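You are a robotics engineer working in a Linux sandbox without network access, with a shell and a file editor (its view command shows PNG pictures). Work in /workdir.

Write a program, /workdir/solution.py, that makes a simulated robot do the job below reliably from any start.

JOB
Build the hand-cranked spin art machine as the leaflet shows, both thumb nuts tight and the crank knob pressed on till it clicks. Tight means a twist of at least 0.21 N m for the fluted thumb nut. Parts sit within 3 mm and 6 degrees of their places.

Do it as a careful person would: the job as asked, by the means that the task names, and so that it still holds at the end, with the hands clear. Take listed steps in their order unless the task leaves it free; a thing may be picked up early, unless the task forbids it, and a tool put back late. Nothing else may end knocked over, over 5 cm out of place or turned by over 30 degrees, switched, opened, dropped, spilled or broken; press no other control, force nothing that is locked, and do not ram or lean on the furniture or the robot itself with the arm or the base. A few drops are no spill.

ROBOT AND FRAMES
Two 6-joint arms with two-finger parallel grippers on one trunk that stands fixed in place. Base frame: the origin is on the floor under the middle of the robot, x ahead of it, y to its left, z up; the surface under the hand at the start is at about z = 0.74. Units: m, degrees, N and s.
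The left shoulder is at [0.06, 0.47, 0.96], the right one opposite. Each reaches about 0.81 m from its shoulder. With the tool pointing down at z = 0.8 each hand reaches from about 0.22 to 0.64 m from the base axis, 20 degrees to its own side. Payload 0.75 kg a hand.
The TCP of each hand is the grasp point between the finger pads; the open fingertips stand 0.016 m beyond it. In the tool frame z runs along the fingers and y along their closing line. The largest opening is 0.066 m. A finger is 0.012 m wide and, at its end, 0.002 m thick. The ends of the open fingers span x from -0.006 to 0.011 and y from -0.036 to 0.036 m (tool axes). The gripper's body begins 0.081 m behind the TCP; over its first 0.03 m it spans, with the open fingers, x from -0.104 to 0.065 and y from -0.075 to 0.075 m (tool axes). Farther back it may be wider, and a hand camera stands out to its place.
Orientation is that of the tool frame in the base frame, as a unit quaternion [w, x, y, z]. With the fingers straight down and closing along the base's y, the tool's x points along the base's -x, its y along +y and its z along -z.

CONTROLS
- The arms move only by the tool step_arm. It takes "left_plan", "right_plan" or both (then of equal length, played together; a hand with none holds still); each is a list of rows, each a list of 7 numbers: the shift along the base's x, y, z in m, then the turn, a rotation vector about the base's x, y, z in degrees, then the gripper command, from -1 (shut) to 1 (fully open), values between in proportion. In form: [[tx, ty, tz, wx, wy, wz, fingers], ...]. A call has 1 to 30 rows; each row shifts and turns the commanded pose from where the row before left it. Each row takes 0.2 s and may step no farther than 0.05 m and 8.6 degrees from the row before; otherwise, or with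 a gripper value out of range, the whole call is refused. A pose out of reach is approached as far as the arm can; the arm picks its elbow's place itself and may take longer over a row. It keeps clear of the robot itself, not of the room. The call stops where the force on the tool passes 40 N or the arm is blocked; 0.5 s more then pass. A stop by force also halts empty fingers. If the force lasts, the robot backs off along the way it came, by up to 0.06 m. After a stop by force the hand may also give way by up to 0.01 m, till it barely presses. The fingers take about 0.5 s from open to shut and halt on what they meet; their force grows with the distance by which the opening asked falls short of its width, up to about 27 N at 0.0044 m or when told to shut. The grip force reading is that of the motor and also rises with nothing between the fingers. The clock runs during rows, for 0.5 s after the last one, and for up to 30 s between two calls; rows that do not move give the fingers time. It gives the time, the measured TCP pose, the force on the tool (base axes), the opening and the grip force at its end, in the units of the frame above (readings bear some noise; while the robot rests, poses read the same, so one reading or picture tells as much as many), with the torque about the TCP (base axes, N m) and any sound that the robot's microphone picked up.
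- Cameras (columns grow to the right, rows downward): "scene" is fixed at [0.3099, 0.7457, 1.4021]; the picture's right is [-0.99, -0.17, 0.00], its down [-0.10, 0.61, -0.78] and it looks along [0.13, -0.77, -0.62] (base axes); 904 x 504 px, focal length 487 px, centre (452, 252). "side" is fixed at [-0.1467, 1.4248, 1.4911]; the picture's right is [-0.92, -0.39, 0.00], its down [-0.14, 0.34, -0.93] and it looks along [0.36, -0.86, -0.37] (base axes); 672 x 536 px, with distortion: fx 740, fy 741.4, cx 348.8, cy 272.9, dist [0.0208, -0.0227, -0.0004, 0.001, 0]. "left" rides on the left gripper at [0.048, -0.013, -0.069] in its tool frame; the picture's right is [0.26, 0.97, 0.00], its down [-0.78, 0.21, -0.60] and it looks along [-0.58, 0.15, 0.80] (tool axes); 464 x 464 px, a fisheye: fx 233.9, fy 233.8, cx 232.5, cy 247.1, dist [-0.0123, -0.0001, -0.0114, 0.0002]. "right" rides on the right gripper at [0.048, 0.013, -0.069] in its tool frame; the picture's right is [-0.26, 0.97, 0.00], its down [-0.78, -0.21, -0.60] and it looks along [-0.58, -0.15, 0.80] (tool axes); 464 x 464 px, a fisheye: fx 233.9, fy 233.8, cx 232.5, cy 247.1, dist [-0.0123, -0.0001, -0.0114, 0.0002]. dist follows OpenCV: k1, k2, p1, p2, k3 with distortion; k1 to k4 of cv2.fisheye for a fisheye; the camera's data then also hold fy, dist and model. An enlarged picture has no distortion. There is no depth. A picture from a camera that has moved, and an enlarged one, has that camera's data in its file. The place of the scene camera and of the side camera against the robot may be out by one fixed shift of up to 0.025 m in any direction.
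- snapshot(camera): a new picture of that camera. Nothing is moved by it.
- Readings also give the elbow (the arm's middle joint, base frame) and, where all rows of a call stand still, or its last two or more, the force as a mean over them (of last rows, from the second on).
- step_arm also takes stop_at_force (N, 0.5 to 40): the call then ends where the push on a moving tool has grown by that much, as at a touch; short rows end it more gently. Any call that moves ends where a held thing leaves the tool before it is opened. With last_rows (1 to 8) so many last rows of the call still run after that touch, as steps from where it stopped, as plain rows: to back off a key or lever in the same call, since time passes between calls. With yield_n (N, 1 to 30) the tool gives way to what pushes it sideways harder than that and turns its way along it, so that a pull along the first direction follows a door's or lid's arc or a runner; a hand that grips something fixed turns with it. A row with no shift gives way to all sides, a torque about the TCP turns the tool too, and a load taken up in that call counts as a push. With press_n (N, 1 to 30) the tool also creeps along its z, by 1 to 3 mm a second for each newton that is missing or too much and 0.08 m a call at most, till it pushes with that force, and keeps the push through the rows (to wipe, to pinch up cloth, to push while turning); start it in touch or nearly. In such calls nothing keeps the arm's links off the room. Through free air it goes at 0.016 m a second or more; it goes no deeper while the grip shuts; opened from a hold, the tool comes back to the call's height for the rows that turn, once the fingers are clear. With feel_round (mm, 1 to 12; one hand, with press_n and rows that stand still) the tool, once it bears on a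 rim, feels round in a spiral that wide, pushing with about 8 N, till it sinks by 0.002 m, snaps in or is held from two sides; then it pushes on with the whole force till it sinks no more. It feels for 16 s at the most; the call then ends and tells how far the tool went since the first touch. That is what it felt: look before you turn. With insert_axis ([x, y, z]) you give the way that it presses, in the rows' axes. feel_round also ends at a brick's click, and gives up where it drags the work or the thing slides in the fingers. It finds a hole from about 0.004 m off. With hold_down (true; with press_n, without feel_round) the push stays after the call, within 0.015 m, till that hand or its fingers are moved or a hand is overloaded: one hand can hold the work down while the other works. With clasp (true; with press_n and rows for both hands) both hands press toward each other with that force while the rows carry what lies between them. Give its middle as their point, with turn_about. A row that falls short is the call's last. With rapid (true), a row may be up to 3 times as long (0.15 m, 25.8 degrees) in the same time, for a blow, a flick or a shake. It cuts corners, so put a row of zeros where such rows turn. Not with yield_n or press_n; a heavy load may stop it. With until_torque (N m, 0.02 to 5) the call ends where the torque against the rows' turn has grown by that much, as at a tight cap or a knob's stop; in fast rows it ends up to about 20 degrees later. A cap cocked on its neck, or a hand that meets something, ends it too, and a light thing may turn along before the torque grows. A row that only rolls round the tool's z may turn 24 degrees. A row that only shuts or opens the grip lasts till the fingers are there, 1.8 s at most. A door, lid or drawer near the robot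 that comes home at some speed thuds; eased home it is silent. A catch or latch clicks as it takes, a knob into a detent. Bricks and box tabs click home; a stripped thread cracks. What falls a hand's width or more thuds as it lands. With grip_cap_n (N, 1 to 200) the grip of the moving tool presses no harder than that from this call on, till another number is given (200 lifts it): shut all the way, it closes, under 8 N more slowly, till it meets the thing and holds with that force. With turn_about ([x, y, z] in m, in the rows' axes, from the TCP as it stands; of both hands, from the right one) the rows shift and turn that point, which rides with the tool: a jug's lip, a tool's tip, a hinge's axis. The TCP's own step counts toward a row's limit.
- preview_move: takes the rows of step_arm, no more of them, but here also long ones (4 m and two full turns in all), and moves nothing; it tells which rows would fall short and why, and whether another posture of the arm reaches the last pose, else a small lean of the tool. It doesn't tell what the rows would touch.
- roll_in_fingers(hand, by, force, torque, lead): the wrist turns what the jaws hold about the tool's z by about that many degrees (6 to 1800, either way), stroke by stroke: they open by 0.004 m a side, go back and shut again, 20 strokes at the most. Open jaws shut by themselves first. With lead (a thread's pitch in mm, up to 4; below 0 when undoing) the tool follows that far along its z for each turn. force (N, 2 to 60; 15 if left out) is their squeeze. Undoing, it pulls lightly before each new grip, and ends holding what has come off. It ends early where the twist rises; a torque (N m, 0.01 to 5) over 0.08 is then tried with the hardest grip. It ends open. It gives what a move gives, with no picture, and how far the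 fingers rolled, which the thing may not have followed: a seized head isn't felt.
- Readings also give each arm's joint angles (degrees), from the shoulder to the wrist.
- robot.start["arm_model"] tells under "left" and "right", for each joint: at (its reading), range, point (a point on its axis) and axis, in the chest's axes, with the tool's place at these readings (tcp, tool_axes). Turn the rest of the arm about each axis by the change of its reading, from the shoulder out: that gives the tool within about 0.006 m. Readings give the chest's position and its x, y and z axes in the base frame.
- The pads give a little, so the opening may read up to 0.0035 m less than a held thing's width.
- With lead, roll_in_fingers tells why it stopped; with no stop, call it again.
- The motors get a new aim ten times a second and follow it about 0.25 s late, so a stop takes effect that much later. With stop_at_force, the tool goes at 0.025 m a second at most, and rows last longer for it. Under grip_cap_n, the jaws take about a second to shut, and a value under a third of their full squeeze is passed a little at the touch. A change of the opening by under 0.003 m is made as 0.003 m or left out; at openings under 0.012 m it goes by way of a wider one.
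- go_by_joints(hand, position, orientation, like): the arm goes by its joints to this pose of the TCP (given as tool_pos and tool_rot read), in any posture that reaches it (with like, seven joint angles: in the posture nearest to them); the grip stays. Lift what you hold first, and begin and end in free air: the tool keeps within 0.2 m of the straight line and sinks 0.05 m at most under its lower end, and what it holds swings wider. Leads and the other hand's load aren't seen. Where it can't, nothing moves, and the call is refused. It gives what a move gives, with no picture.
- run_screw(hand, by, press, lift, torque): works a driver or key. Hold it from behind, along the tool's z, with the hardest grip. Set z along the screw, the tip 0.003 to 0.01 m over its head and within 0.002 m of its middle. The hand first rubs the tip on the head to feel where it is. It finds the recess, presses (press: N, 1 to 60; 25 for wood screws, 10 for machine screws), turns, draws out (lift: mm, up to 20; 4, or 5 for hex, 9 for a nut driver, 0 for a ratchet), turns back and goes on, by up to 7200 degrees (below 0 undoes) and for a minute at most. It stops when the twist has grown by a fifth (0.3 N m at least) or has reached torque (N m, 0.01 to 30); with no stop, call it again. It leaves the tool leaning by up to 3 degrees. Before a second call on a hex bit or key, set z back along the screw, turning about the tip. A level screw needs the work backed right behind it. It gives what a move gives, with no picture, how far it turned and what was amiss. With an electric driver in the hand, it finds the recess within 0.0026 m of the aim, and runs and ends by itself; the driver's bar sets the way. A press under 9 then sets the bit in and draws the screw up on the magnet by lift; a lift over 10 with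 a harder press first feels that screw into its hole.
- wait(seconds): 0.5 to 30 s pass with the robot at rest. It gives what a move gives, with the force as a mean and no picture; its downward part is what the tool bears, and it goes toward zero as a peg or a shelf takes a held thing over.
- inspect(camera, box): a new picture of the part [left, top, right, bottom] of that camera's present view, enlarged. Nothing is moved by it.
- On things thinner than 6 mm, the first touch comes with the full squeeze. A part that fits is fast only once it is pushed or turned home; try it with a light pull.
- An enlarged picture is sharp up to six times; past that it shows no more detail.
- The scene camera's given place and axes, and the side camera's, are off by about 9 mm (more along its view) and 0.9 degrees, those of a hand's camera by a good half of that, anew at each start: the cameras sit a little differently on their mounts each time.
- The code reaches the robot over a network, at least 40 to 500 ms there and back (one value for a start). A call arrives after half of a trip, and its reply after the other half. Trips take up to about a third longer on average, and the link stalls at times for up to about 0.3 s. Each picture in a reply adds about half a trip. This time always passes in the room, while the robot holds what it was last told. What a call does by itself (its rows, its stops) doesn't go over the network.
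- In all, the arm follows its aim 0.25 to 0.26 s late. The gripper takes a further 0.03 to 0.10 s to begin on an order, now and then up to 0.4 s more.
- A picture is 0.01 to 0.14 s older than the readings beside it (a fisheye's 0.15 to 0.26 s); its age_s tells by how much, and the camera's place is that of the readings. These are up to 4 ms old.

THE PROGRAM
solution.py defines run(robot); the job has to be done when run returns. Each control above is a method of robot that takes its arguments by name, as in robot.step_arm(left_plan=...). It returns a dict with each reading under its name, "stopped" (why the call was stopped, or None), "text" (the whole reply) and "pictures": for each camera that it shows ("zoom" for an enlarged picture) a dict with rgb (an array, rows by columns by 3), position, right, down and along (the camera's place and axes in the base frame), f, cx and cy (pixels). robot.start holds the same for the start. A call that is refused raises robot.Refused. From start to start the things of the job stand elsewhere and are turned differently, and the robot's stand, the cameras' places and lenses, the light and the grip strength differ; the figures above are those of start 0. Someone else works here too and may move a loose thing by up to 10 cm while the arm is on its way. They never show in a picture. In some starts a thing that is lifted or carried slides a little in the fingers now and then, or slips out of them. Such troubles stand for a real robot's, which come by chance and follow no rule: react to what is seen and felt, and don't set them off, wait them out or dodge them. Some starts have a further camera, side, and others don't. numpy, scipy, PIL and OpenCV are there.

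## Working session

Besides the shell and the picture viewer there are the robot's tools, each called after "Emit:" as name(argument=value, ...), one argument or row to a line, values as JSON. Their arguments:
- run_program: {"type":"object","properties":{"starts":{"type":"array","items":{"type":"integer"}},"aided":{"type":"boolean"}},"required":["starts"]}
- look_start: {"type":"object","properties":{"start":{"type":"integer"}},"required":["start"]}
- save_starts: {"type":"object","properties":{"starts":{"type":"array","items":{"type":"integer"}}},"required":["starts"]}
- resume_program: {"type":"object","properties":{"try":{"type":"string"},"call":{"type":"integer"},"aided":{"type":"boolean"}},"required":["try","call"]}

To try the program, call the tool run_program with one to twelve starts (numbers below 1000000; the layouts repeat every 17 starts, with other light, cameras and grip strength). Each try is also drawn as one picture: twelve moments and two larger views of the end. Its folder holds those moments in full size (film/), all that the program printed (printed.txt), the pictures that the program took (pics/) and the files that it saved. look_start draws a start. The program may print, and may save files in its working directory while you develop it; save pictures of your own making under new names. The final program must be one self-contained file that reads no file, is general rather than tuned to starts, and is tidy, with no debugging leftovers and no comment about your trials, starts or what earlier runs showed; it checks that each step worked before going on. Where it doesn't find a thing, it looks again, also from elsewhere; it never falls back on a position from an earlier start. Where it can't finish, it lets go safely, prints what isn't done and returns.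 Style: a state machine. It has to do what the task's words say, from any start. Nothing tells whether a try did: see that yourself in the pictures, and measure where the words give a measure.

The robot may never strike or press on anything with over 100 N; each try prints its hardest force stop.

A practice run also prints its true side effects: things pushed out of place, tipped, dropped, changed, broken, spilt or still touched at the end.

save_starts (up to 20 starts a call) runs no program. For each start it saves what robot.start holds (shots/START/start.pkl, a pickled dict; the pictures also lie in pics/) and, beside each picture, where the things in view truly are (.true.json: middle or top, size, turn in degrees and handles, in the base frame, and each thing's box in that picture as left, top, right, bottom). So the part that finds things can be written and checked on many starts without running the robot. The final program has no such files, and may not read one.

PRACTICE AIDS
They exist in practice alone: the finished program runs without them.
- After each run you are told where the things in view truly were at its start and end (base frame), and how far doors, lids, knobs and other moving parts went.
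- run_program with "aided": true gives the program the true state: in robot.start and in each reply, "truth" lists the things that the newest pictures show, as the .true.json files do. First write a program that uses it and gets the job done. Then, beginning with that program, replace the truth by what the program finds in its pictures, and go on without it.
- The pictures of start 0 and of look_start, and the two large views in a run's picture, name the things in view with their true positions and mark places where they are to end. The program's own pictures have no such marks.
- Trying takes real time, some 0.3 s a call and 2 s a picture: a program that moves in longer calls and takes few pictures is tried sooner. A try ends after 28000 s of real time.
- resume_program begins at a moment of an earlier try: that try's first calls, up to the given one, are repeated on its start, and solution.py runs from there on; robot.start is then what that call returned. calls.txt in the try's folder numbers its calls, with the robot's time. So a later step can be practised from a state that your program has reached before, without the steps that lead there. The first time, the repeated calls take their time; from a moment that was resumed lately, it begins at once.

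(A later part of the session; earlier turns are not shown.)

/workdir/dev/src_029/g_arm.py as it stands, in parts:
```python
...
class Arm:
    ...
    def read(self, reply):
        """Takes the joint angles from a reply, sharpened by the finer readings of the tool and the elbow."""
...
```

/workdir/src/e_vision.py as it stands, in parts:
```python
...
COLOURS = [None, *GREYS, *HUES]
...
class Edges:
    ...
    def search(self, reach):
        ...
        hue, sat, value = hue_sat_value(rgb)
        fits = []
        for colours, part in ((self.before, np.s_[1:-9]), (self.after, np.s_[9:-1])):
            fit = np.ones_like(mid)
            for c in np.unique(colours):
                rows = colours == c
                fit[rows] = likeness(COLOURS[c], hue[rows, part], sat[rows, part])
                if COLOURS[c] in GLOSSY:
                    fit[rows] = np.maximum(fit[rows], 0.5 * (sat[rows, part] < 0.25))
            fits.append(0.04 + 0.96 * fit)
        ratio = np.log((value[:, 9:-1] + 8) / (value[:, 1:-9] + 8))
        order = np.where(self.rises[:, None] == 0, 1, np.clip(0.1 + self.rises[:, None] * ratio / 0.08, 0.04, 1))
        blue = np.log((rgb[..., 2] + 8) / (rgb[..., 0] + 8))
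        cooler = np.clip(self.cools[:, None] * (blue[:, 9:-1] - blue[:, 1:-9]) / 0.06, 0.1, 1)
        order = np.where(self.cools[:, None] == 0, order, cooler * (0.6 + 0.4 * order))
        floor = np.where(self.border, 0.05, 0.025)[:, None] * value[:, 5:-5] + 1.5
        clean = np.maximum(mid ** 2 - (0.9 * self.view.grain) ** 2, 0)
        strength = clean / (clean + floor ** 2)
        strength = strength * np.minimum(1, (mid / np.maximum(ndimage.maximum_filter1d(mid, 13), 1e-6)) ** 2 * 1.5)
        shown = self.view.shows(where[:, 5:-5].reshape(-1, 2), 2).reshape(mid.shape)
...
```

```bash
cd /workdir; python3 dev/lg.py 029_start4[0-4] | cut -c1-170
```

```text
029_start40 |1@113 
   131 DROP bush 8 [447.4 1.5 815.2] |2@186 search 
   208 DROP bush 9 [488.9 56.4 806.3] search |3@258 
   281 DROP crank gear 1 [ 615.3 -231.8 819.7] search |4@323 
   341 DROP double gear 19 [488. -10.9 821.4] search search search search 
   497(817s) END done 4 real 1181 cpu 181 rss 176
029_start41 |2@197 
   213 ! step_arm | heard: thud [([0.2498, 0.1355, 0.8458], [-4.1, 8.9, 1.6])]
   214 DROP bush 6 [253.7 127.8 831.9] search |4@309 
   327 DROP double gear 14 [365.9 71.2 819.6] search |5@375 search 
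   404 DROP spindle gear 27 [378.8 124. 855. ] search ease |6@470 
   487 DROP pillar 12 [361.8 -32.8 863. ] search |7@596 search search search search 
   840(1406s) END done 7 real 2319 cpu 413 rss 229
029_start42 |3@208 
   226 DROP crank gear 8 [ 398.9 -188.4 841.9] search 
   235(306s) SETBACK the crank gear can't be taken
   search |4@282 
   300 DROP double gear 9 [ 496. -246.8 834.3] search |5@346 
   364 DROP spindle gear 4 [ 482.4 -283.3 815. ] search sd topple search |7@489 
   509 DROP pillar 1 [318.9 68.5 837.9] search |8@571 
   590 DROP bridge 5 [ 400.9 -101.8 861.5] search tow tow 
   599(799s) SETBACK the bridge can't be taken
   search nohold@625 
   625(868s) SETBACK it is unclear how the bridge is held
   put_back sd 
   660 ! step_arm | stopped in row 7 (right hand): the held thing left the tool; the commanded pose is now the measured one [([0.4103, -0
   660(947s) SETBACK stopped in row 7 (right hand): the held thing left the tool; the commanded pose is now the measured on
   search search 
   744(1125s) END done 9 real 1914 cpu 308 rss 249
029_start43 |1@123 
   132(201s) SETBACK the bush is not where it was
   |2@177 search 
   189(272s) SETBACK the bush is not where it was
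   search 
   205(303s) SETBACK the bush is not where it was
   search |5@348 ease |6@403 
   420 DROP pillar 6 [ 389.6 -132.8 857. ] |7@472 search search search search 
   635 DROP pillar 1 [367. -47.4 875. ] search search search search search search search search search 
   858(1373s) END done 7 real 2362 cpu 458 rss 178
029_start44 |2@150 sd |5@298 ease feed13@355 ease 
   371(462s) SETBACK the spindle gear does not go home
   |9@579 
   597 DROP nut 8 [ 389.5 -210.2 834.9] tw0.35 |10@678 search 
   684(835s) SETBACK the nut can't be taken
   search search search sd topple search sd 
   845 DROP nut 3 [353.2 73. 843.6] search tw0.41 |11@932 sd |12@1000 
   1020 DROP pink bottle 22 [342.7 102.2 830. ] search 
   1037(1444s) SETBACK the pink bottle can't be taken
   search search search search 
   1165(1688s) SETBACK SKIP pink bottle
   1165(1688s) END done 13 real 3104 cpu 313 rss 269
```

```bash
cd /workdir; W=170 python3 dev/lg.py 029_start43 123 222 "obs|plan|SETB|found|doubt" | head -50; python3 dev/fv.py 029_start43 127:obs:1 132:obs:1 189:obs:1 205:obs:1 2>&1 | tail -3
```

```text
123 obs r d [0 0 0 0 0 0.] base:85
123 plan 3.6 left bush [202.3 184.9] lean 31 seat cpu 0.5
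127 obs l d [0. -0.7 -0.3 0 0.2 -0.1] nut:81 knob:100 bush:78 bush:69
128 obs l d [-0.1 0 -0.3 -0.1 -0.1 0 ] bush:63
128 plan 3.3 left bush [202.6 184.8] lean 31 seat cpu 0.5
132 obs l d [0. 0 0. 0 0. 0.] ~bush:54
132 SETBACK the bush is not where it was
134 plan 3.6 left bush [259.4 241.2] lean 20 seat cpu 0.3
137 obs l d [0.3 -0.1 0 0.1 0 0 ] ~bowl:6 knob:95 bush:83
137 doubted bowl [305.6 372. ]
138 obs l d [-0.1 0 -0.4 -0.1 0 0. ] bush:83
138 plan 3.5 left bush [259.4 241.1] lean 20 seat cpu 0.2
142 obs l d [0. 0.1 -0.4 0 0 0 ] bush:87
154 obs l d [0.6 -0.1 -0.5 0 0 0. ] base:93
177 obs l d [0. 0.1 -0.1 0 0 0. ] base:91
180 obs l d [0 0.4 -0.2 0.1 0 0.1] base:93
180 obs l d [0. 0.1 0.3 0 0 0. ] nut:94 bridge:95 knob:100 ~pillar:0 crank arm:91
181 obs l d [-0.1 -0.1 0 0. 0 0 ] bowl:94 bush:92
181 found [('bowl', 94, (394, 368, 766), 0), ('bush', 92, (203, 185, 744), 0)] missing []
181 plan 3.5 left bush [202.7 184.5] lean 20 seat cpu 0.3
184 obs l d [0 0.2 0.1 0 0. 0 ] nut:87 knob:100 pillar:97 bush:77
185 obs l d [0 0 -0.2 0 0 0 ] bush:69
185 plan 3.1 left bush [202.4 184.6] lean 20 seat cpu 0.3
189 obs l d [0. 0 0. 0 0. 0.] ~bush:60
189 SETBACK the bush is not where it was
195 obs l d [0 -0.1 0 0 0 0 ] base:88
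195 obs l d [-0.1 -0.2 0.5 0 0 0 ] knob:100 pillar:87 ~crank arm:90 bowl:92
196 obs l d [0 0 -0.2 0 0 0 ] bush:92
196 found [('bush', 92, (202, 184, 744), 0)] missing [] truth [([392, -153, 761], -89.0, 0), ([391, -81, 761], -127.0, 0), ([197, 184, 744], -174.0, 0)]
196 plan 3.6 left bush [202.3 184.3] lean 20 seat cpu 0.3
200 obs l d [0. 0.1 0.1 0 0. 0 ] nut:91 knob:100 pillar:97 bush:67
201 obs l d [0 0 -0.2 0 0 0 ] bush:65
201 plan 3.2 left bush [202.3 184.5] lean 20 seat cpu 0.3
205 obs l d [0. 0 0. 0 0. 0.] ~bush:60
205 SETBACK the bush is not where it was
210 obs l d [0. 0.2 -0.2 0.1 0 0. ] base:90
210 obs l d [0. 0 0.3 0 0. 0 ] nut:97 bridge:98 knob:100 ~pillar:0 crank arm:77 bowl:90
211 obs l d [0. 0 -0.1 0 0 0 ] bush:91
211 found [('bush', 91, (203, 184, 744), 0)] missing [] truth [([392, -153, 761], -89.0, 0), ([391, -81, 761], -127.0, 0), ([197, 184, 744], -174.0, 0)]
211 plan 3.6 left bush [202.6 184.4] lean 20 seat cpu 0.3
214 obs l d [0.1 0.1 -0.1 0 0. 0 ] nut:89 knob:100 pillar:100 bush:72
215 obs l d [0 0 -0.1 0 0 0 ] bush:70
215 plan 3.2 left bush [202.4 184.5] lean 20 seat cpu 0.3
219 obs l d [-0.1 -0.2 -0.2 0 0 0 ] bush:62
```

```bash
cd /workdir; python3 dev/fv.py 029_start43 128:obs:1 132:obs:1 189:obs:1 205:obs:1 205:obs:0 196:obs:1
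```

```text
(no output)
```

View /workdir/dev/m.png

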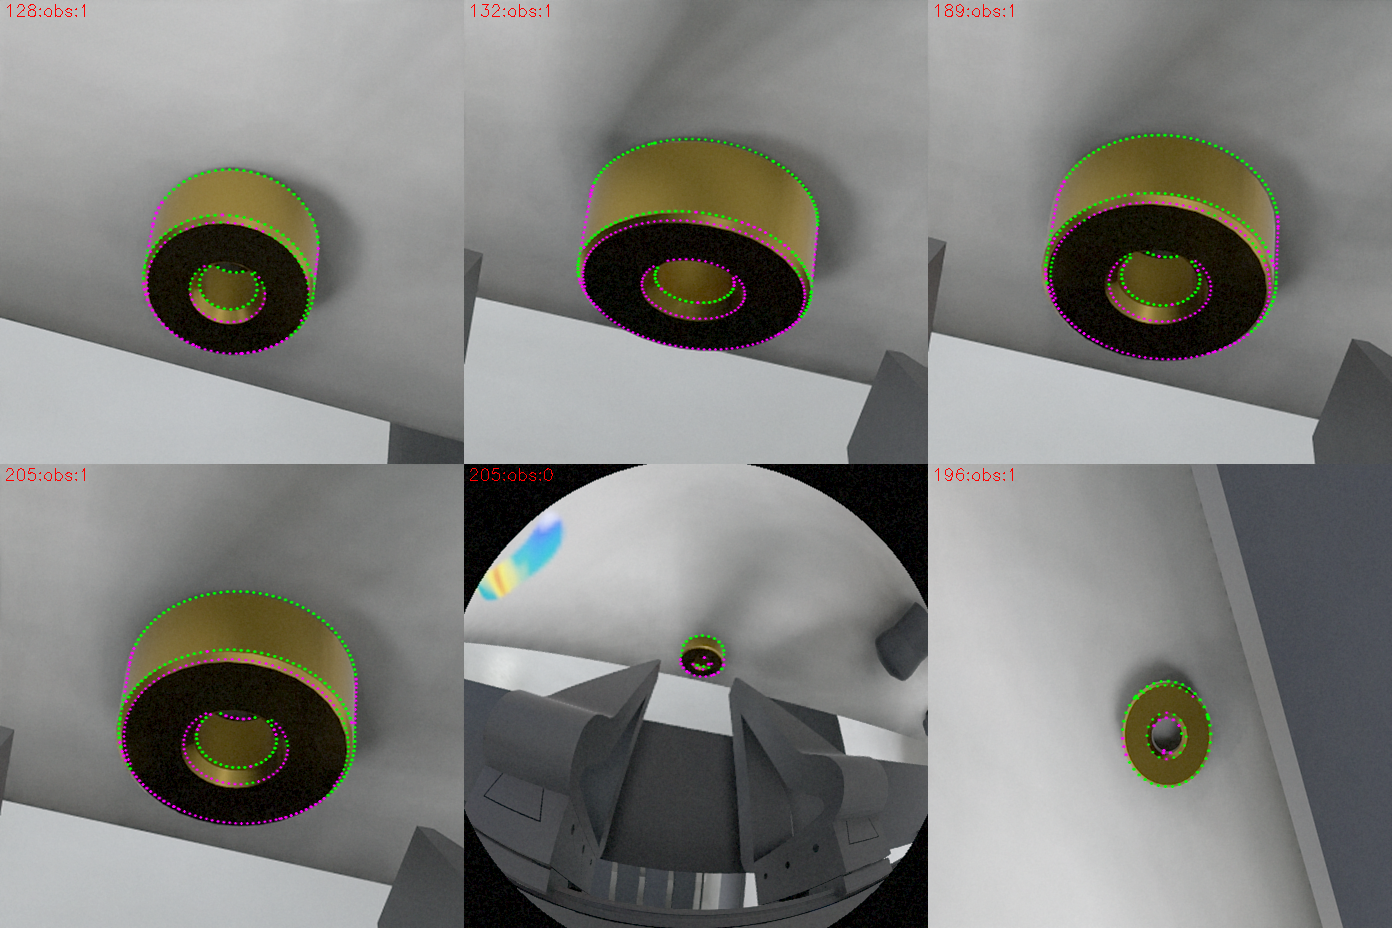

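```bash
cd /workdir; python3 - <<'E'
p='/workdir/src/e_vision.py'; t=open(p).read()
t=t.replace('''                    fit[rows] = np.maximum(fit[rows], 0.5 * (sat[rows, part] < 0.25))
''','''                    fit[rows] = np.maximum(fit[rows], 0.5 * (sat[rows, part] < 0.25))
                elif COLOURS[c] == "brass":
                    fit[rows] = np.maximum(fit[rows], np.where(value[rows, part] < 30, 0.7, 0.25 * (sat[rows, part] < 0.3)))
''')
open(p,'w').write(t)
E
cd dev; python3 n3.py | grep -E "bush|nut"; cd ..; for s in 36 40 41 42 43 44 45 46 47 48 50; do grep -h -E "INSERT [345] |feed to 1.0|EASE|RELEASE [345]|INSERT 6" runs/029_start$s/log.txt | awk '/INSERT [345]/{p=1; printf "\n%s %s: ", "'$s'", $4} /RELEASE|INSERT 6/{p=0} p&&/feed/{n=gsub(/\(/,"("); match($0,/\|[0-9.-]+\) \[/); printf "%s n%d end%s F%s; ", $6, n, substr($0,RSTART+1,RLENGTH-4), substr($0,index($0," F ")+3)} p&&/EASE/{printf "ease%.0f ", $4}' | grep -E "ease|False" | tr -s ' '; done; grep -n "gear" src/d_parts.py
```

```text
bush          | F n 22 true 86>88 (p10 79>81) null  8>11 (max 14>16) | z n 36 true 84>87 (p10 77>81) null 16>12 (max 34>16)
nut           | F n 36 true 91>90 (p10 86>85) null 16>17 (max 33>26) | z n 19 true 92>83 (p10 78>69) null 34>16 (max 39>25)
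36 4: False n8 end5.4 F[ 2.4 1.8 12.6]; ease13 False n5 end5.5 F[ -8.6 -11. 11.4]; ease4 False n6 end5.7 F[-7.1 -7.7 12.4]; 
36 4: False n9 end5.9 F[-6. -6.8 11.4]; ease8 False n4 end5.9 F[ -7.6 -11.1 10.9]; ease1 True n1 end1.4 F[ 9.1 11.6 -2.3]; 
36 5: False n8 end6.7 F[-6.7 -8.5 9.9]; ease-13 True n4 end1.3 F[ 7.6 10.1 0.7]; 
41 5: False n9 end6.2 F[ 8.1 -2.1 7.9]; ease13 True n5 end1.8 F[-6.3 3.3 6.4]; 
43 5: False n7 end6.6 F[-3.1 -5.3 12.2]; ease-13 True n4 end1.9 F[-6.6 -9.3 -0.9]; 
44 5: False n5 end16.0 F[-13.8 -18.7 7.3]; ease13 False n13 end6.0 F[-14.2 -19.3 8.6]; ease4 False n8 end6.4 F[-6.9 -9.6 9.8]; 
45 4: False n6 end15.3 F[-13. -18.2 7.1]; ease-13 True n6 end0.2 F[ -7.5 -12.1 2.8]; 
46 4: False n9 end5.2 F[ 1.8 0.5 11. ]; ease-13 False n6 end5.9 F[-5.5 -8.2 6.3]; ease-4 True n3 end1.2 F[ 7. 9.6 -0.6]; 
46 5: False n7 end6.6 F[-3.3 -3.1 8.2]; ease13 True n2 end0.4 F[ 4.3 7.8 -2.8]; 
47 5: False n8 end15.3 F[-3.2 -4.4 3.5]; ease-13 False n8 end5.8 F[-10. -12.8 6.4]; ease-22 False n5 end6.0 F[-1.9 -2.1 9.1]; 
48 4: False n8 end4.9 F[-5.1 -5.4 10.8]; ease-13 True n3 end0.9 F[8. 5.9 0.1]; 
50 4: False n7 end14.9 F[-13.6 -15.9 6.3]; ease-13 True n15 end1.8 F[ 7.1 10.4 0.7]; 
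50 5: False n17 end7.4 F[-1.9 2.2 10.2]; ease13 True n2 end1.7 F[10.4 -8.3 -0.4]; 
90:    "crank gear": turned("orange", [(0, 51.9), (8, 51.9), (8, 10.85), (30.8, 10.85), (30.8, 7.9), (41.5, 7.9)])
92:    "double gear": turned("green", [(9, 46.95), (17, 46.95), (17, 10.9), (31, 10.9)], [(9, 3.2), (31, 3.2)])
94:    "spindle gear": turned("yellow", [(0, 12.8), (9, 12.8), (9, 14.4), (17, 14.4), (17, 10.95), (30.7, 10.95),
111:SQUARES = {"crank gear": Shape(square_end("orange", 41.5, 54)), "spindle gear": Shape(square_end("yellow", 57.3, 70))}
```

```bash
cd /workdir; cat src/j_space.py src/k_plan.py
```

```text
from i_world import *


# ---------------------------------------------------------------- room for the hand

CELL, MAP_LOW, MAP_SIZE = 0.002, np.array([-0.1, -1.0]), np.array([600, 1000])
MARGINS = ((0.002, 0.0), (0.004, 0.001), (0.01, 0.005), (0.024, 0.022))
LEAST, FINE, FAIR, WIDE = range(4)
MAX_REACH, FULL_REACH = 0.595, 0.601


def skin(corners, spacing):
    """Points spread over the surface of a convex body."""
    hull = Hull(corners)
    low, high = hull.corners.min(0), hull.corners.max(0)
    points = np.mgrid[tuple(slice(a, b, complex(0, np.ceil((b - a) / spacing) + 1)) for a, b in zip(low, high))].reshape(3, -1).T
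    points = points[np.abs(hull.faces(points).max(1)) < 0.55 * spacing]
    for _ in range(3):
        points = points - hull.faces(points).max(1)[:, None] * hull.normal(points)
    return np.vstack([points, hull.corners])


def prism(outline, half_width):
    return [(x, y, z) for x, z in outline for y in (-half_width, half_width)]


BODY_POINTS = np.vstack([
    skin(prism([(-27, -67), (-27, -100), (30, -100), (30, -67)], 76), 0.01),
    skin(prism([(-103, -93), (-62, -111), (-76, -143), (-118, -124)], 24), 0.012),
    skin(prism([(-27, -105), (-65, -112), (-76, -143), (-27, -135)], 14), 0.014),
    skin(prism([(27, -62), (52, -58), (68, -72), (55, -92), (27, -92)], 26), 0.01),
    skin(prism([(-30, -100), (32, -100), (32, -225), (-30, -225)], 40), 0.025)])
TIP_POINTS = skin(FINGERS[1].solids[0].body.corners * 1e3, 0.0035)
KNUCKLE_POINTS = np.vstack([skin(solid.body.corners * 1e3, 0.01) for solid in FINGERS[1].solids[1:]])


def hand_points(opening):
    """Points on the hand, and which of them belong to the fingers' tips."""
    tips, knuckles = (np.vstack([(points + (0, opening / 2, 0)) * (1, side, 1) for side in (-1, 1)])
                      for points in (TIP_POINTS, KNUCKLE_POINTS))
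    points = np.vstack([tips, knuckles, BODY_POINTS])
    return points, np.arange(len(points)) < len(tips)


def footprint(thing):
    """The cells of the map that lie under a thing, and its height over them."""
    low, high = (np.clip(np.rint((corner[:2] - MAP_LOW) / CELL).astype(int) + more, 0, MAP_SIZE)
                 for corner, more in ((thing.points.min(0), -2), (thing.points.max(0), 3)))
    cells = np.s_[low[0]:high[0], low[1]:high[1]]
    ground = np.c_[np.mgrid[cells].reshape(2, -1).T * CELL + MAP_LOW, np.full(np.prod(high - low), TABLE_Z)]
    eye = thing.middle + 200 * UP
    rays = (ground - eye) / np.linalg.norm(ground - eye, axis=1, keepdims=True)
    return cells, (eye[2] + rays[:, 2] * cast([thing], eye, rays)[0]).reshape(high - low)


class Space:
    """The height of all that is in the way, with each of the margins."""

    def __init__(self, world, *without):
        height = np.full(MAP_SIZE, TABLE_Z - 0.0005, np.float32)
        for thing in world.things:
            if thing not in without:
                cells, top = footprint(thing)
                height[cells] = np.maximum(height[cells], top)
        if world.base:
            x, y = ((world.base.pose[:2, 3] + (TABLE_HIGH[0], TABLE_LOW[1] - 0.02) - MAP_LOW) / CELL).astype(int)
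            height[x:], height[:, :max(y, 0)] = 2.0, 2.0
        self.heights = np.array([cv2.dilate(height, disc(int(np.ceil(wide / CELL)))) + high for wide, high in MARGINS])

    def intrusion(self, poses, points, margin):
        """For each pose and point: how far it lies under the height with that margin."""
        at = np.float32(poses[:, :3, :3]) @ np.float32(points.T) + np.float32(poses[:, :3, 3:])
        x, y = (np.clip(((at[:, k] - np.float32(MAP_LOW[k])) / np.float32(CELL) + 0.5).astype(np.int32), 0, MAP_SIZE[k] - 1)
                for k in (0, 1))
        return self.heights[margin, x, y] - at[:, 2]

    def crowding(self, hands, opening):
        """A cost for each hand pose: infinite where it touches something, small where it comes close."""
        points, tips = hand_points(opening)
        cost = np.full(len(hands), np.inf)
        for part in np.array_split(np.arange(len(hands)), len(hands) // 200 + 1):
            part = part[self.intrusion(hands[part], points, FINE - tips).max(1) < 0]
            tight, close = (self.intrusion(hands[part], points, margin - tips) for margin in (FAIR, WIDE))
            cost[part] = np.clip(close[:, ~tips].max(1) / 0.02, 0, 1) + 0.5 * np.clip(close[:, tips].max(1) / 0.01 - 0.5, 0, 1) \
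                + 2 * np.clip(tight.max(1) / 0.005, 0, 1) + np.minimum((tight > 0).sum(1) / 4, 2)
        return cost

    def route(self, arm, goal):
        """Hand poses from here to the goal that rise over all in between."""
        start, end = arm.q, arm.joints_for(goal)
        count = int(np.abs(end - start).max() / 2) + 2
        hands = np.array([arm.hand_at(q) for q in np.linspace(start, end, count)])
        points = hand_points(arm.opening)[0]
        if arm.held:
            points = np.vstack([points, apply(inv(arm.grasp), arm.held.shape.points)])
        lift = np.clip(self.intrusion(hands, points, WIDE).max(1), 0, 0.3)
        way = np.r_[0, np.cumsum([np.linalg.norm(difference(b, a) * (1, 1, 0, 0.1, 0.1, 0.1)) for a, b in zip(hands, hands[1:])])]
        level = hands[:, 2, 3] + lift
        lift = (level - 0.5 * np.maximum(np.abs(way[:, None] - way) - 0.02, 0)).max(1) - hands[:, 2, 3]
        over = [raised(hand, height) for hand, height in zip(hands, lift)]
        return [within_reach(arm, hand) for hand in straight(hands[0], over[0])[:-1] + over + straight(over[-1], goal)[1:]]


def within_reach(arm, hand):
    """The pose, drawn level toward the shoulder as far as the arm's length demands."""
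    out = arm.reach(hand)
    excess = np.linalg.norm(out[:2]) - np.sqrt(max(FULL_REACH ** 2 - out[2] ** 2, 0.01))
    return shift(*-unit(out[:2]) * max(excess, 0)) @ hand
from j_space import *


# ---------------------------------------------------------------- choosing grasps and places

ON_AXIS = np.array([-Arm.FINGER_FRAME[0, 3], 0, PAD[2]])
LINE_OF_SIGHT = unit([-0.048, 0, 0.081])
ANY_WAY, LENGTHWISE = range(0, 360, 15), (0, 180)
LEANS = (0, 4, 8, 14, 20, 24, 28, 31, 35, 40, 45, 55, 65, 75, 90, 105, 120)
HOVER, ASLANT = 0.05, 20
TIGHT, AWKWARD = 6.0, 10.0
# Where a part may be held (mm): x and the height of the finger tips, its width there, the headings, a cost.
HOLDS = {"bush": [(0, 1.5, 19.9, ANY_WAY, 0)],
         "pillar": [(0, 22, 18, ANY_WAY, 0)],
         "crank gear": [(0, 13, 21.7, ANY_WAY, 0)],
         "double gear": [(0, 19.5, 21.8, ANY_WAY, 0)],
         "spindle gear": [(0, 19.5, 21.9, ANY_WAY, 0)],
         "bridge": [(-3, 1.5, 45.2, LENGTHWISE, 0), (SPINDLE_X, 9.8, 28, ANY_WAY, 1.0)],
         "nut": [(0, 5, 30, ANY_WAY, 0)],
         "teal bottle": [(0, 65, 18.8, ANY_WAY, 0)],
         "pink bottle": [(0, 65, 18.8, ANY_WAY, 0)],
         "bowl": [(0, 7.7, 36.4, ANY_WAY, 0)],
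         "cradle": [(0, 9, 57.4, LENGTHWISE, 0)],
         "canvas": [(0, 4, 49.6, LENGTHWISE, 0)],
         "ring": [(76.85, 5, 19.7, ANY_WAY, 0)],
         "crank arm": [(0, 3, 27.7, (-30, -15, 0, 15, 30, 150, 165, 180, 195, 210), 0), (CRANK_THROW, 12, 7.9, ANY_WAY, 2.0)],
         "knob": [(0, 6, 21.6, ANY_WAY, 0)]}
# Further lines across a part that does not stand upright (mm): their middle, their axis, the width along them.
SPARE_HOLDS = {"bush": [((0, 0, 4), 2, 8)],
               "pillar": [((0, 0, 20.5), 2, 41)],
               "crank gear": [((46, 0, 4), 2, 8)],
               "double gear": [((0, 0, 2), 1, 38.5), ((41, 0, 13), 2, 8)],
               "spindle gear": [((0, 0, 42), 1, 15.9)],
               "bridge": [((-3, 0, 4), 1, 45.2)],
               "nut": [((0, 0, 12), 1, 30), ((0, 0, 9.9), 2, 19.8)],
               "teal bottle": [((0, 0, 40), 1, 29.8)],
               "pink bottle": [((0, 0, 40), 1, 29.8)],
               "bowl": [((80.1, 0, 40), 0, 3.6)],
               "cradle": [((0, 0, 17), 1, 57.4), *(((0, y, 15), 2, 4) for y in (-24, 24))],
               "canvas": [((0, y, 8), 2, 16) for y in (-12, 12)],
               "ring": [((76.85, 0, 8.5), 0, 19.7), ((81, 0, 8), 2, 16)],
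               "crank arm": [((0, 0, 7), 1, 27.7), ((24, 0, 4.85), 2, 9.7)],
               "knob": [((0, 0, KNOB_TOP / 2), 2, KNOB_TOP), ((0, 0, 27), 1, 24.6)]}
Grasps = collections.namedtuple("Grasps", "taken held width cost spare")


def opening_for(width):
    return np.minimum(width + 0.014, OPEN)


def some(grasps, chosen):
    return Grasps(*(column[chosen] for column in grasps))


def plain_grasps(kind):
    """Hand poses in a part's frame. A flat-sided part can be taken aslant, and then lines up with the pads."""
    for x, height, width, headings, cost in HOLDS[kind]:
        points, tips = hand_points(opening_for(width / 1e3))
        for lean in sorted({*LEANS, *(-lean for lean in LEANS)}):
            slant = np.radians(abs(lean))
            pad = ON_AXIS if kind == "nut" else PAD
            up = height / 1e3 + 0.004 * np.cos(slant) + 0.005 * np.sin(slant)
            for k, heading in enumerate(headings):
                middle = rot_z(heading) @ (0, x / 1e3, up) if kind == "ring" else np.array([x / 1e3, 0, up])
                grasp = pose(tool_rotation(heading, lean), middle) @ shift(*-pad)
                if k == 0 or kind in OBLONG:
                    free = SHAPES[kind].distance(apply(grasp, points[~tips])).min() > 0.003
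                price = cost + min(abs(lean) / 60, 1) ** 2 + min(abs(lean) / 38, 1.3) ** 4 * (kind != "knob")
                if kind == "bridge":
                    price += abs(x * np.sin(np.radians(heading))) / 30
                for cant in (0, -4, 4, -8, 8)[:free * (5 if kind in ("cradle", "canvas") else 1)]:
                    taken = pose(rot([np.radians(cant), 0, 0]), middle + abs(cant) * 2e-4 * UP) @ shift(*-middle) @ grasp
                    yield taken, grasp, width / 1e3, price + abs(cant) / 4, False


def spare_grasps(kind):
    """Hand poses all round the spare lines."""
    for middle, axis, width in SPARE_HOLDS[kind]:
        points = np.vstack([hand_points(opening)[0] for opening in (opening_for(width / 1e3), width / 1e3 + 0.004)])
        axial = axis == 2 and middle[:2] == (0, 0)
        for side, angle in itertools.product((-1, 1), np.radians(np.arange(0, 360, 7.5))):
            closing = side * np.eye(3)[axis]
            along = rot(angle * closing) @ np.eye(3)[axis - 1]
            grasp = pose(np.array([np.cross(closing, along), closing, along]).T, np.array(middle) / 1e3) @ shift(*-PAD)
            if SHAPES[kind].distance(apply(grasp, points)).min() > 0.0005:
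                for heading in (0,) if axial or kind in OBLONG else ANY_WAY:
                    yield *[pose(rot_z(heading)) @ grasp] * 2, width / 1e3, 1.0 if axial else 3.0, True


@functools.lru_cache(None)
def grasps_of(kind, aslant):
    found = [*plain_grasps(kind), *(spare_grasps(kind) if aslant else ())]
    return Grasps(*(np.array(column) for column in zip(*found)))


def backed(hand, distance):
    """A pose from which the open fingers get to this one without touching what they are to take."""
    return shift(*distance * unit(UP - hand[2, 1] * hand[:3, 1])) @ hand


def unfit(kind, grasps):
    """What speaks against seating a part with each grasp: a nut turns best upright, and a knob seen end on hides its mouth."""
    lean = np.degrees(np.arccos(np.clip(-grasps.held[:, 2, 2], -1, 1)))
    if kind == "nut":
        return np.where((lean < 9) & ~grasps.spare, lean / 2, np.inf)
    return np.where(grasps.spare, np.inf, 0) + 2.0 * (kind == "knob") * (grasps.held[:, 2, :3] @ LINE_OF_SIGHT < -0.94)


def strain(arm, hands, reach=MAX_REACH):
    """A cost for each hand pose: infinite where the arm can't take it, large where it is awkward."""
    q, out = arm.joints_for(hands), arm.reach(hands)
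    length = np.linalg.norm(out, axis=1)
    possible = ((q > JOINT_LOW) & (q < JOINT_HIGH)).all(1) & (length < reach) \
        & (np.linalg.norm(out[:, :2], axis=1) > 0.14) & (hands[:, 2, 2] < -0.4)
    cost = 1 + hands[:, 2, 2] + 0.3 * np.clip((length - 0.565) / 0.03, 0, 2) ** 3 + 0.1 * (q[:, 5] / 120) ** 2 \
        + 0.3 * (q[:, 3] / 60) ** 2
    return np.where(possible, cost, np.inf)


def rate(space, arm, places, grasps, widths, rise, reach=MAX_REACH):
    """The cost of each grasp at each place of the part, where the hand must also be able to rise."""
    hands = (np.array(places)[:, None] @ grasps).reshape(-1, 4, 4)
    widths = np.tile(widths, len(places))
    cost = strain(arm, hands, reach) + strain(arm, raised(hands, rise), FULL_REACH)
    for width in np.unique(widths):
        rows = np.flatnonzero(np.isfinite(cost) & (widths == width))
        _, first, same = np.unique(np.rint(hands[rows, :3].reshape(-1, 12) * 2e3), axis=0, return_index=True, return_inverse=True)
        if len(rows):
            cost[rows] += space.crowding(hands[rows[first]], opening_for(width))[same.ravel()]
    return cost.reshape(len(places), len(grasps))


# One arm takes a part with one grasp and brings it to one of its seats, or else to a spot on the table,
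# where it may be left to topple.
Move = collections.namedtuple("Move", "cost arm part grasp seat spot topples", defaults=[False])
NO_MOVE = Move(np.inf, *[None] * 5)


def cheapest_move(moves):
    return min([NO_MOVE, *moves], key=lambda move: move.cost)


class Planner:
    """Finds the cheapest move of a part toward its seats, over which it must be able to rise so far."""

    DETOUR = 2.0

    def __init__(self, world, part, seats=(), seat_costs=0.0, rise=HOVER, ignored=None):
        grasps = grasps_of(part.kind, tilt(part.pose) > ASLANT)
        whim = 0.3 * min(world.setbacks, 6) * np.random.default_rng(world.setbacks).random(len(grasps.cost))
        self.world, self.part, self.grasps = world, part, grasps._replace(cost=grasps.cost + whim)
        self.space, self.arms = Space(world, part, ignored), list(world.arms.values())
        self.puts = {arm: 1.5 * rate(self.space, arm, seats, grasps.held, grasps.width, rise) + unfit(part.kind, grasps)
                     + np.reshape(seat_costs, (-1, 1)) for arm in self.arms if len(seats)}

    def taking(self, arm, places, extra, count):
        """For places where the part rests alike: the cost of each grasp on top of its extra, for so many cheap ones."""
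        _, across, along = (places[0] @ self.grasps.held)[:, 2, :3].T
        price = np.where(along < -0.4, self.grasps.cost + extra + 5 * np.clip(np.abs(across) / 0.1 - 2.5, 0, 1), np.inf)
        chosen, cost = cheapest(price + 2 * along, count), np.full((len(places), len(price)), np.inf)
        grasps = some(self.grasps, chosen)
        cost[:, chosen] = rate(self.space, arm, places, grasps.taken, grasps.width, HOVER, FULL_REACH) + price[chosen]
        return cost

    def picks(self):
        costs = {}
        for arm in self.arms:
            turn = np.abs(arm.joints_for(raised(self.part.pose @ self.grasps.taken, HOVER)) - arm.q).max(1)
            costs[arm] = self.taking(arm, [self.part.pose], np.minimum(turn / 100, 0.4), len(turn))[0]
        return {arm: cost for arm, cost in costs.items() if np.isfinite(cost).any()}

    @property
    def trouble(self):
        """The cost of the easiest grasp."""
        return min([np.inf, *(cost.min() for cost in self.picks.values())])

    def direct(self):
        for arm, cost in self.picks.items():
            total = cost + self.puts[arm]
            seat, g = np.unravel_index(np.argmin(total), total.shape)
            yield Move(total[seat, g], arm, self.part, some(self.grasps, g), seat, None)

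    def best(self):
        moves = list(self.direct())
        if self.picks and cheapest_move(moves).cost > min(puts.min() for puts in self.puts.values()) + self.DETOUR + 0.5:
            for spots in self.spots():
                onward = np.min([self.taking(arm, spots, self.puts[arm].min(0), 150).min(1) for arm in self.arms], 0)
                moves += self.detours(spots, onward)
        return cheapest_move(moves)

    def aside(self, point, distance):
        """The cheapest move that takes the part well away from a point, to where it is easily had."""
        moves = []
        for spots in self.spots(point, distance) if self.picks else ():
            moves += self.detours(spots, np.min([self.taking(arm, spots, 0, 50).min(1) for arm in self.arms], 0))
        return cheapest_move(moves)

    def detours(self, spots, onward):
        """For each arm the best move to one of the spots, with the cost of the way onward from there."""
        for arm, cost in self.picks.items() if np.isfinite(onward).any() else ():
            far = np.linalg.norm(spots[:, :2, 3] - shoulder(arm.side)[:2], axis=1)
            grasps = some(self.grasps, cheapest(cost))
            for count in (80, 500):
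                near = cheapest(onward + 5 * np.maximum(far - 0.5, 0), count)
                total = cost[cheapest(cost)] + rate(self.space, arm, spots[near], grasps.held, grasps.width, HOVER) + onward[near, None]
                if total.min() < cost.min() + onward.min() + 3:
                    break
            spot, g = np.unravel_index(np.argmin(total), total.shape)
            yield Move(total[spot, g] + self.DETOUR, arm, self.part, some(grasps, g), None, spots[near][spot])

    def turning_over(self):
        """Moves that hold the part over the table as near to upright as the hand can lean, and let it topple."""
        shape, spots = self.part.shape, next(self.spots(room=1.8), np.zeros((0, 4, 4)))
        back = -self.grasps.held[:, :3, 2]
        slant = np.degrees(np.arccos(np.clip(back[:, 2], -1, 1)))
        for arm, cost in self.picks.items() if len(spots) else ():
            near = spots[np.argsort(np.linalg.norm(spots[:, :2, 3] - shoulder(arm.side)[:2], axis=1))[:len(spots) // 2 + 1:12], :3, 3]
            order = np.argsort(cost + slant / 6)[:np.isfinite(cost).sum()]
            _, distinct = np.unique(np.rint(self.grasps.held[order, 2] * (50, 50, 50, 500)), axis=0, return_index=True)
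            for g, lean in itertools.product(order[np.sort(distinct)][:16], (40, 50, 58, 65)):
                left = max(slant[g] - lean, 0)
                R = rot(np.radians(left) * unit(np.cross(back[g], UP)))
                rest = pose(R, -R @ shape.centre * (1, 1, 0) - (shape.points @ R[2]).min() * UP)
                places = [pose(rot_z(angle), spot) @ rest for spot in near for angle in range(0, 360, 30)]
                total = cost[g] + rate(self.space, arm, places, self.grasps.held[[g]], self.grasps.width[[g]], HOVER)[:, 0]
                if left < min(tilt(self.part.pose) - 30, 110):
                    yield Move(total.min() + left / 10 + max(left - 78, 0) + 2 * self.DETOUR, arm, self.part, some(self.grasps, g),
                               None, places[np.argmin(total)], left > 0)

    def spots(self, shunned=UP, distance=0.0, room=1.0):
        """Poses of the part on the table, clear of all else and near to both arms: upright, then lying as it does."""
        part, base = self.part, self.world.base.pose[:2, 3]
        grid = np.mgrid[-0.17:0.26:0.03, -0.6:0.61:0.03].reshape(2, -1).T + base
        grid = grid[np.linalg.norm(grid - shunned[:2], axis=1) > distance]
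        outline = part.shape.points[::len(part.shape.points) // 150 + 1]
        outline = outline * np.where(np.arange(len(outline)) % 2, 1, room)[:, None]
        lying = pose(part.pose[:3, :3], (0, 0, -(part.shape.points @ part.pose[2, :3]).min()))
        for rest, count in ((np.eye(4), 400 if part.kind in OBLONG else 200), (lying, 1000))[:2 if tilt(lying) > 20 else 1]:
            spots = np.array([pose(rot_z(angle), (*place, TABLE_Z)) @ rest for place in grid
                              for angle in (ANY_WAY if count > 200 else range(0, 360, 90))])
            shadows = shift(z=TABLE_Z + 0.023) @ np.diag([1, 1, 0, 1]) @ spots
            nearest = (spots[:, 0, :3] @ outline.T).min(1) + spots[:, 0, 3]
            spots = spots[(self.space.intrusion(shadows, outline, WIDE).max(1) < 0) & (nearest > max(base[0] - 0.2, 0.22))]
            far = np.max([np.linalg.norm(spots[:, :2, 3] - shoulder(side)[:2], axis=1) for side in SIDES], 0)
            if len(spots):
                yield spots[np.argsort(far + np.random.default_rng(len(spots)).uniform(0, 0.15, len(spots)))[:count]]


def cheapest(costs, count=100):
    return np.isfinite(costs) & (costs <= np.sort(costs)[:count][-1])


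def plan(world, parts, seats, seat_costs, rise):
    """The best next move toward seating one of the parts. That may be to take a neighbour out of the way."""
    planners = [Planner(world, part, seats, seat_costs, rise) for part in parts]
    best = cheapest_move(planner.best() for planner in planners)
    for planner in planners if best.cost > AWKWARD else ():
        best = cheapest_move([best, *planner.turning_over()]) if tilt(planner.part.pose) > ASLANT else best
    for part in parts if best.cost > TIGHT else ():
        for other in world.certain:
            gap = np.linalg.norm(other.middle - part.middle) - other.shape.radius - part.shape.radius
            if other is not part and other.kind in KIT and other.seat is None and gap < 0.08:
                cost = Planner(world, part, seats, seat_costs, rise, other).best().cost
                if cost + Planner.DETOUR < best.cost:
                    mover = Planner(world, other)
                    for room, fine in ((0.15, 0), (gap + part.shape.radius + 0.04, 2)):
                        aside = mover.aside(part.middle, room + other.shape.radius)
                        best = cheapest_move([best, aside._replace(cost=aside.cost + cost + fine)])
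    if best is NO_MOVE:
        return cheapest_move(planner.aside(planner.part.middle, 0.05) for planner in planners)
    return best


def clearing(world):
    """A move that takes a loose part out of a corner which the bowl and the bottles are about to make."""
    later = copy.copy(world)
    later.things = world.things + [Thing(kind, world.base.pose @ shift(*np.array(at) / 1e3)) for kind, at in (
        ("teal bottle", (-STUD_X, HOLDER_Y, PLATE_TOP)), ("pink bottle", (-STUD_X, -HOLDER_Y, PLATE_TOP)),
        ("bowl", (SPINDLE_X, 0, BRIDGE_TOP)), ("ring", (SPINDLE_X, 0, BRIDGE_TOP + RING_FOOT)))]
    tower = later.things[-1].middle
    for kind in ("knob", "crank arm", "canvas", "cradle"):
        for part in world.loose(kind):
            if np.linalg.norm((part.middle - tower)[:2]) < 0.25:
                now = Planner(world, part)
                if Planner(later, part).trouble > max(now.trouble + 1, 2.5):
                    yield now.aside(tower, 0.25)


def towing(world, bridge):
    """For a bridge out of reach: an arm, a pose with the shut fingers in the crank's hole, and how far to pull."""
    space = Space(world, bridge)
    outline = bridge.shape.points * (1, 1, 0) + 0.007 * UP
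    pulls = np.arange(0.01, 0.15, 0.01)
    free = space.intrusion(np.array([bridge.pose @ shift(x=pull) for pull in pulls]), outline[outline[:, 0] > 0.17], FAIR).max(1) < 0
    pull = pulls[np.logical_and.accumulate(free)].max(initial=0.03)
    hooks = np.array([pose(tool_rotation(heading, lean), (CRANK_X / 1e3, 0, 0.0025 + lean * 6e-5)) @ shift(-PAD[0], 0, -TIP)
                      for heading in ANY_WAY for lean in range(-32, 33, 4)])
    offers = [(rate(space, arm, [bridge.pose, bridge.pose @ shift(x=pull)], hooks, np.full(len(hooks), -0.014), HOVER).sum(0), arm)
              for arm in world.arms.values()]
    costs, arm = min(offers, key=lambda offer: offer[0].min())
    return (arm, hooks[np.argmin(costs)], pull) if np.isfinite(costs.min()) else None


def pressing(world, knob):
    """An arm and a pose in the knob's frame in which its shut finger tips stand on the knob."""
    space = Space(world, knob)
    touches = np.array([pose(tool_rotation(heading, lean), (0, 0, KNOB_TOP / 1e3 + 0.005 * np.sin(np.radians(abs(lean)))))
                        @ shift(-PAD[0], 0, -TIP) for heading in ANY_WAY for lean in range(-32, 33, 4)])
    offers = [(rate(space, arm, [knob.pose], touches, np.full(len(touches), -0.014), HOVER)[0] + 20 * (1 + touches[:, 2, 2]), arm)
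              for arm in world.arms.values()]
    costs, arm = min(offers, key=lambda offer: offer[0].min())
    if np.isinf(costs.min()):
        raise Setback("the knob can't be reached")
    return arm, touches[np.argmin(costs)]


def viewpoint(space, arm, point, distance, heading, lean=0):
    """The free hand pose nearest to this heading and lean from which the camera looks at the point."""
    ways = np.mgrid[-90:91:15, 0:51:5].reshape(2, -1).T
    behind = unit([-0.08, 0, 1]) * distance + arm.mount[:3, 3]
    hands = np.array([pose(tool_rotation(heading + turn, slant), point) @ shift(*-behind) for turn, slant in ways])
    cost = np.isinf(strain(arm, hands) + space.crowding(hands, OPEN)) * 1e9 + (ways[:, 0] / 2) ** 2 + (ways[:, 1] - lean) ** 2
    return hands[np.argmin(cost)] if cost.min() < 1e9 else None
```

```bash
cd /workdir; python3 dev/lg.py 029_start4[5-8] | cut -c1-150 | uniq -f1 | head -70; python3 dev/lg.py 029_start50 | cut -c1-150
```

```text
029_start45 |4@235 ease |9@484 tw0.40 |10@564 sd tw0.34 |11@676 sd sd 
   758 DROP teal bottle 11 [435.4 213. 825.5] search sd |12@836 sd 
   886 ! step_arm | heard: thud [([0.3354, 0.2068, 0.9008], [0.7, -1.4, 4.4])]
   887 DROP pink bottle 7 [336.5 209.2 861.4] search |14@969 
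   991 DROP cradle 11 [ 492.3 -137.4 841.2] search |15@1027 
   1044 DROP canvas 18 [387.8 98.1 889. ] search |16@1088 
   1105 DROP ring 5 [519.5 285.9 878.2] search |17@1145 
   1167 ! step_arm | heard: thud [([0.4777, 0.0811, 0.9116], [-14.2, 12.5, -1.4])]
   1168 DROP crank arm 7 [491.7 69.2 903.7] search sd |18@1237 
   1256 DROP knob 29 [377.5 -64.7 878.5] search 
   1276 ! step_arm right hand out of reach, approached as far as the arm can: row 24 (row 24: the arm would meet the robot's body; short b
   1276(1972s) SETBACK the arm does not get there
   1280 ! step_arm right hand out of reach, approached as far as the arm can: row 3 (row 3: the arm would meet the robot's body; short by 
   1280(1981s) SETBACK the arm does not get there
   1284 ! step_arm right hand out of reach, approached as far as the arm can: row 3 (row 3: the arm would meet the robot's body; short by 
   1284(1990s) SETBACK the arm does not get there
   1288 ! step_arm right hand out of reach, approached as far as the arm can: row 3 (row 3: the arm would meet the robot's body; short by 
   1288(1999s) SETBACK the arm does not get there
   1292 ! step_arm right hand out of reach, approached as far as the arm can: row 3 (row 3: the arm would meet the robot's body; short by 
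   1292(2008s) SETBACK the arm does not get there
   1294(2011s) END done 18 real 3443 cpu 291 rss 249
029_start46 |4@270 ease ease |5@334 ease |7@433 search search search sd |9@693 tw0.37 |10@771 sd 
   852(1351s) SETBACK the nut is not in its seat
   search search sd topple search sd topple search tw0.37 |11@1035 sd |13@1137 search |14@1191 
   1214 DROP cradle 12 [409.8 -14.1 896.2] search |15@1255 
   1274 DROP canvas 7 [ 493.1 -317.8 798.5] search |17@1346 sd 
   1403 DROP crank arm 17 [ 389.1 -103.3 859.4] search |18@1443 
   1460 DROP knob 21 [ 349. -105.2 871.1] search 
   1476(2450s) SETBACK the knob is not where it was
   search sd snap 
   1568(2621s) END done 19 real 4449 cpu 432 rss 279
029_start47 |2@166 sd |5@352 ease ease 
   433(504s) SETBACK the spindle gear does not go home
   |7@522 sd |9@645 tw0.33 |10@721 tw0.42 |11@805 sd |14@953 sd 
   1011 DROP cradle 7 [425.6 39.6 879.2] search 
   1017(1254s) SETBACK the cradle can't be taken
   search 
   1022(1264s) SETBACK the cradle can't be taken
   search 
   1027(1272s) SETBACK the cradle can't be taken
   search 
   1032(1280s) SETBACK the cradle can't be taken
   search 
   1037(1288s) SETBACK the cradle can't be taken
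   1039(1292s) END done 14 real 2684 cpu 162 rss 233
029_start48 |4@304 ease |6@404 
   415(546s) SETBACK the fingers missed the pillar
   |8@531 
   552 ! step_arm | stopped in row 6 (right hand): the held thing left the tool; the commanded pose is now the measured one [([0.5103, -0
   552(714s) SETBACK stopped in row 6 (right hand): the held thing left the tool; the commanded pose is now the measured on
   search 
   575 ! step_arm | stopped in row 5 (right hand): the held thing left the tool; the commanded pose is now the measured one [([0.5422, -0
   575(752s) SETBACK stopped in row 5 (right hand): the held thing left the tool; the commanded pose is now the measured on
   search |9@634 tw0.37 |10@707 search search tw0.34 |13@923 ease |14@971 
   994 DROP cradle 9 [ 455.9 -160.6 893.9] search |15@1047 
   1066 DROP canvas 11 [ 466.5 -132.6 889.9] search 
   1072(1526s) SETBACK the canvas can't be taken
   search 
   1077(1539s) SETBACK the canvas can't be taken
   search 
   1082(1549s) SETBACK the canvas can't be taken
   search 
   1087(1558s) SETBACK the canvas can't be taken
   search 
   1092(1568s) SETBACK the canvas can't be taken
   1094(1574s) SETBACK SKIP canvas
   |16@1094 
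   1113 DROP ring 19 [436.7 -51.8 879. ] search |17@1155 
   1182 ! step_arm | stopped in row 6 (left hand): the held thing left the tool; the commanded pose is now the measured one [([0.291, 0.07
   1182(1718s) SETBACK stopped in row 6 (left hand): the held thing left the tool; the commanded pose is now the measured one
029_start50 |4@236 ease |5@297 sd feed17@380 ease |7@457 feed52@545 ease |9@616 tw0.33 |10@697 tw0.41 |11@781 sd |12@851 sd |14@950 sd |15@1023 sd |17
   1177 DROP crank arm 8 [486.6 -50.9 845.9] search 
   1184(2014s) SETBACK the crank arm can't be taken
   search 
   1190(2028s) SETBACK the crank arm can't be taken
   search sd |18@1270 sd 
   1323 DROP knob 26 [483.8 -72.4 876. ] search snap 
   1392(2417s) END done 19 real 4367 cpu 256 rss 258
```

```bash
cd /workdir; W=210 python3 dev/lg.py 029_start46 795 852 "plan|hold|feed|roll|SETB|obs|TIGHT|home|alone" | head -40; echo; W=330 python3 dev/lg.py 029_start50 470 556 "plan|hold|feed|SETB|obs|EASE" | head -20;  echo; W=200 python3 dev/lg.py 029_start48 404 420 
```

```text
797 feed to 0.0 True (-0.0 0.9|6.4)(0.8 0.3|5.8)(0.2 -0.7|3.4)(-0.6 -0.6|1.3)(-0.2 -0.7|0.2) [-0.1 0.3 -0.2] F [-0.9 -3.5 5.8]
802 obs r d [0.4 0.4 0 0.1 0 0 ] knob:100 nut:82
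803 obs r d [0 0 -0.2 -0.1 0 0. ] nut:80
803 plan 0.6 left nut [248.5 27. ] lean 0 seat cpu 0.2
808 obs l d [0. -0.2 -0.3 -0.1 0 0. ] cradle:100 knob:100 ~teal bottle:100 nut:81
809 obs l d [0 0 -0.3 -0.1 0 0 ] nut:71
809 plan 0.2 left nut [248.6 27.2] lean 0 seat cpu 0.2
810 home 1.4 in 1 [-0.6 0.1 -1.2 -0.9 -0.3 -0.4]
814 obs l d [0. 0.1 0 0 0 0. ] nut:79
817 home 1.1 in 1 [-0.4 0.9 -0.8 0 -0.1 -0.1]
822 hold True 85 moved(tool) [0.3 -0.2 -0.8 0.3 0.7 -1. ] open 29.4
826 hold True 87 moved(tool) [0.2 -0.1 -0.2 0.3 0.4 0.1] open 29.4
826 obs l d [0. -0.2 -0.6 0.1 0 0. ] base:91 bridge:98
832 feed to 7.0 False (-0.7 0.8|9.9)(0.7 -0.3|9.6)(0.9 -0.6|9.6)(0.8 -0.5|9.6) [0.2 0.2 0.4] F [-6. 6.6 4.8]
832 TIGHTEN 10 nut
833 roll 151 -> 154.0 twist 0.01 open 27.9 [-1.5 -2.8 17.5]
837 home 1.2 in 2 [-0.1 -0.2 -1.8 0 0.7 0 ]
839 roll 313 -> 153.5 twist 0.01 open 0.0 [0.9 -0.6 17.8]
844 obs l d [0 0 -0.1 -0.1 0.1 0 ] base:86 bridge:85
844 alone nut 5 [-1.2 0.2 3.4 -0.3 -1.9 -0.6]
844 alone nut 5 [-0.6 0.2 1.4 -0.4 -0.8 0.5]
848 obs l d [0.1 -0.2 -0.2 0 0 0 ] base:92 bridge:86
848 alone nut 5 [-0.3 -0.5 0.7 0.7 -0.4 8.6]
848 alone nut 9 [-0.1 -1. 3.3 1.4 -0.3 11.9]
852 obs l d [0.2 0.3 -0.1 0.1 0 0 ] base:85 bridge:95
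852 alone nut 6 [0.1 -0.5 -0.3 0.9 0.7 3. ]
852 alone nut 13 [-0.3 -0.5 -2.5 0.9 0.6 7.7]
852 SETBACK the nut is not in its seat

474 hold True 82 moved(tool) [1.2 0 0.9 0.1 0.3 -0.1] open 16.3
478 hold True 95 moved(tool) [0.1 0.1 0 0 0.1 0 ] open 16.3
478 obs l d [-0.2 -0.1 -0.3 0 0. 0 ] base:84
493 feed to 53.0 True (0.4 -0.9|62.1)(0.0 -0.4|60.9)(-0.7 0.6|58.7)(-0.1 0.7|57.7)(-0.5 -0.0|57.3)(0.2 0.0|57.1)(-0.3 0.1|56.4)(0.3 -0.0|56.3)(0.2 0.0|56.0)(0.0 -0.2|55.2)(-0.0 -0.2|54.9)(0.5 0.5|54.5)(0.4 0.1|54.0)(0.0 -0.0|54.0) [-0.4 -0.8 0.1] F [1.4 -1.2 4. ]
545 feed to 1.0 False (0.5 -0.2|52.5)(0.5 -0.1|51.2)(0.5 -0.1|50.2)(0.4 -0.2|49.1)(0.4 -0.1|48.1)(0.4 -0.1|47.2)(0.5 -0.1|46.4)(0.5 -0.1|45.3)(0.5 0.0|44.7)(0.5 -0.1|44.6)(0.4 -0.0|44.4)(-0.7 -0.1|42.0)(0.1 -0.1|41.6)(0.5 0.0|40.6)(0.4 0.1|38.8)(0.4 -0.2|37.3)(0.5 -0.1|36.1)(0.4 -0.1|34.9)(0.4 -0.2|34.1)(0.5 -0.1|32.7)(0.5 -0.3|
549 hold True 94 moved(tool) [0.6 -0.1 -0.3 0.1 1.1 -0.1] open 16.3
552 EASE 0.0

404 obs r d [0. 0 0.1 0 0 0 ] base:91
404 alone spindle gear 92 [-0.4 -0.4 -0.2 0.1 0 0.9]
404 CHOOSE 6 pillar
404 plan 1.8 right pillar [374.5 -289.2] lean 4 seat cpu 0.8
404 APPROACH 6 pillar
407 obs r d [-0.5 -0.2 0.7 0 0. 0.1] base:89
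407 obs r d [-0.2 0 -0.2 0 0. -0.1] cradle:96 pillar:100 nut:93 bridge:92 teal bottle:100 pillar:63
408 obs r d [0. -0.1 0 0 0 0 ] pillar:65
408 plan 1.5 right pillar [373.7 -288.7] lean 4 seat cpu 0.9
408 TAKE 6 pillar
412 obs r d [0.4 -0.3 0 0 0 0 ] pillar:60
415 SETBACK the fingers missed the pillar
415 RECOVER 6 pillar
417 CHOOSE 6 pillar
417 plan 1.7 right pillar [373.5 -288.5] lean 0 seat cpu 1.0
417 APPROACH 6 pillar
420 obs r d [-0.4 0 0.3 0 0. 0.1] base:88
420 obs r d [-0.1 0.2 0.1 0.1 0.1 -0.1] cradle:95 pillar:83 knob:77 nut:95 bridge:89 teal bottle:100 pillar:61
```

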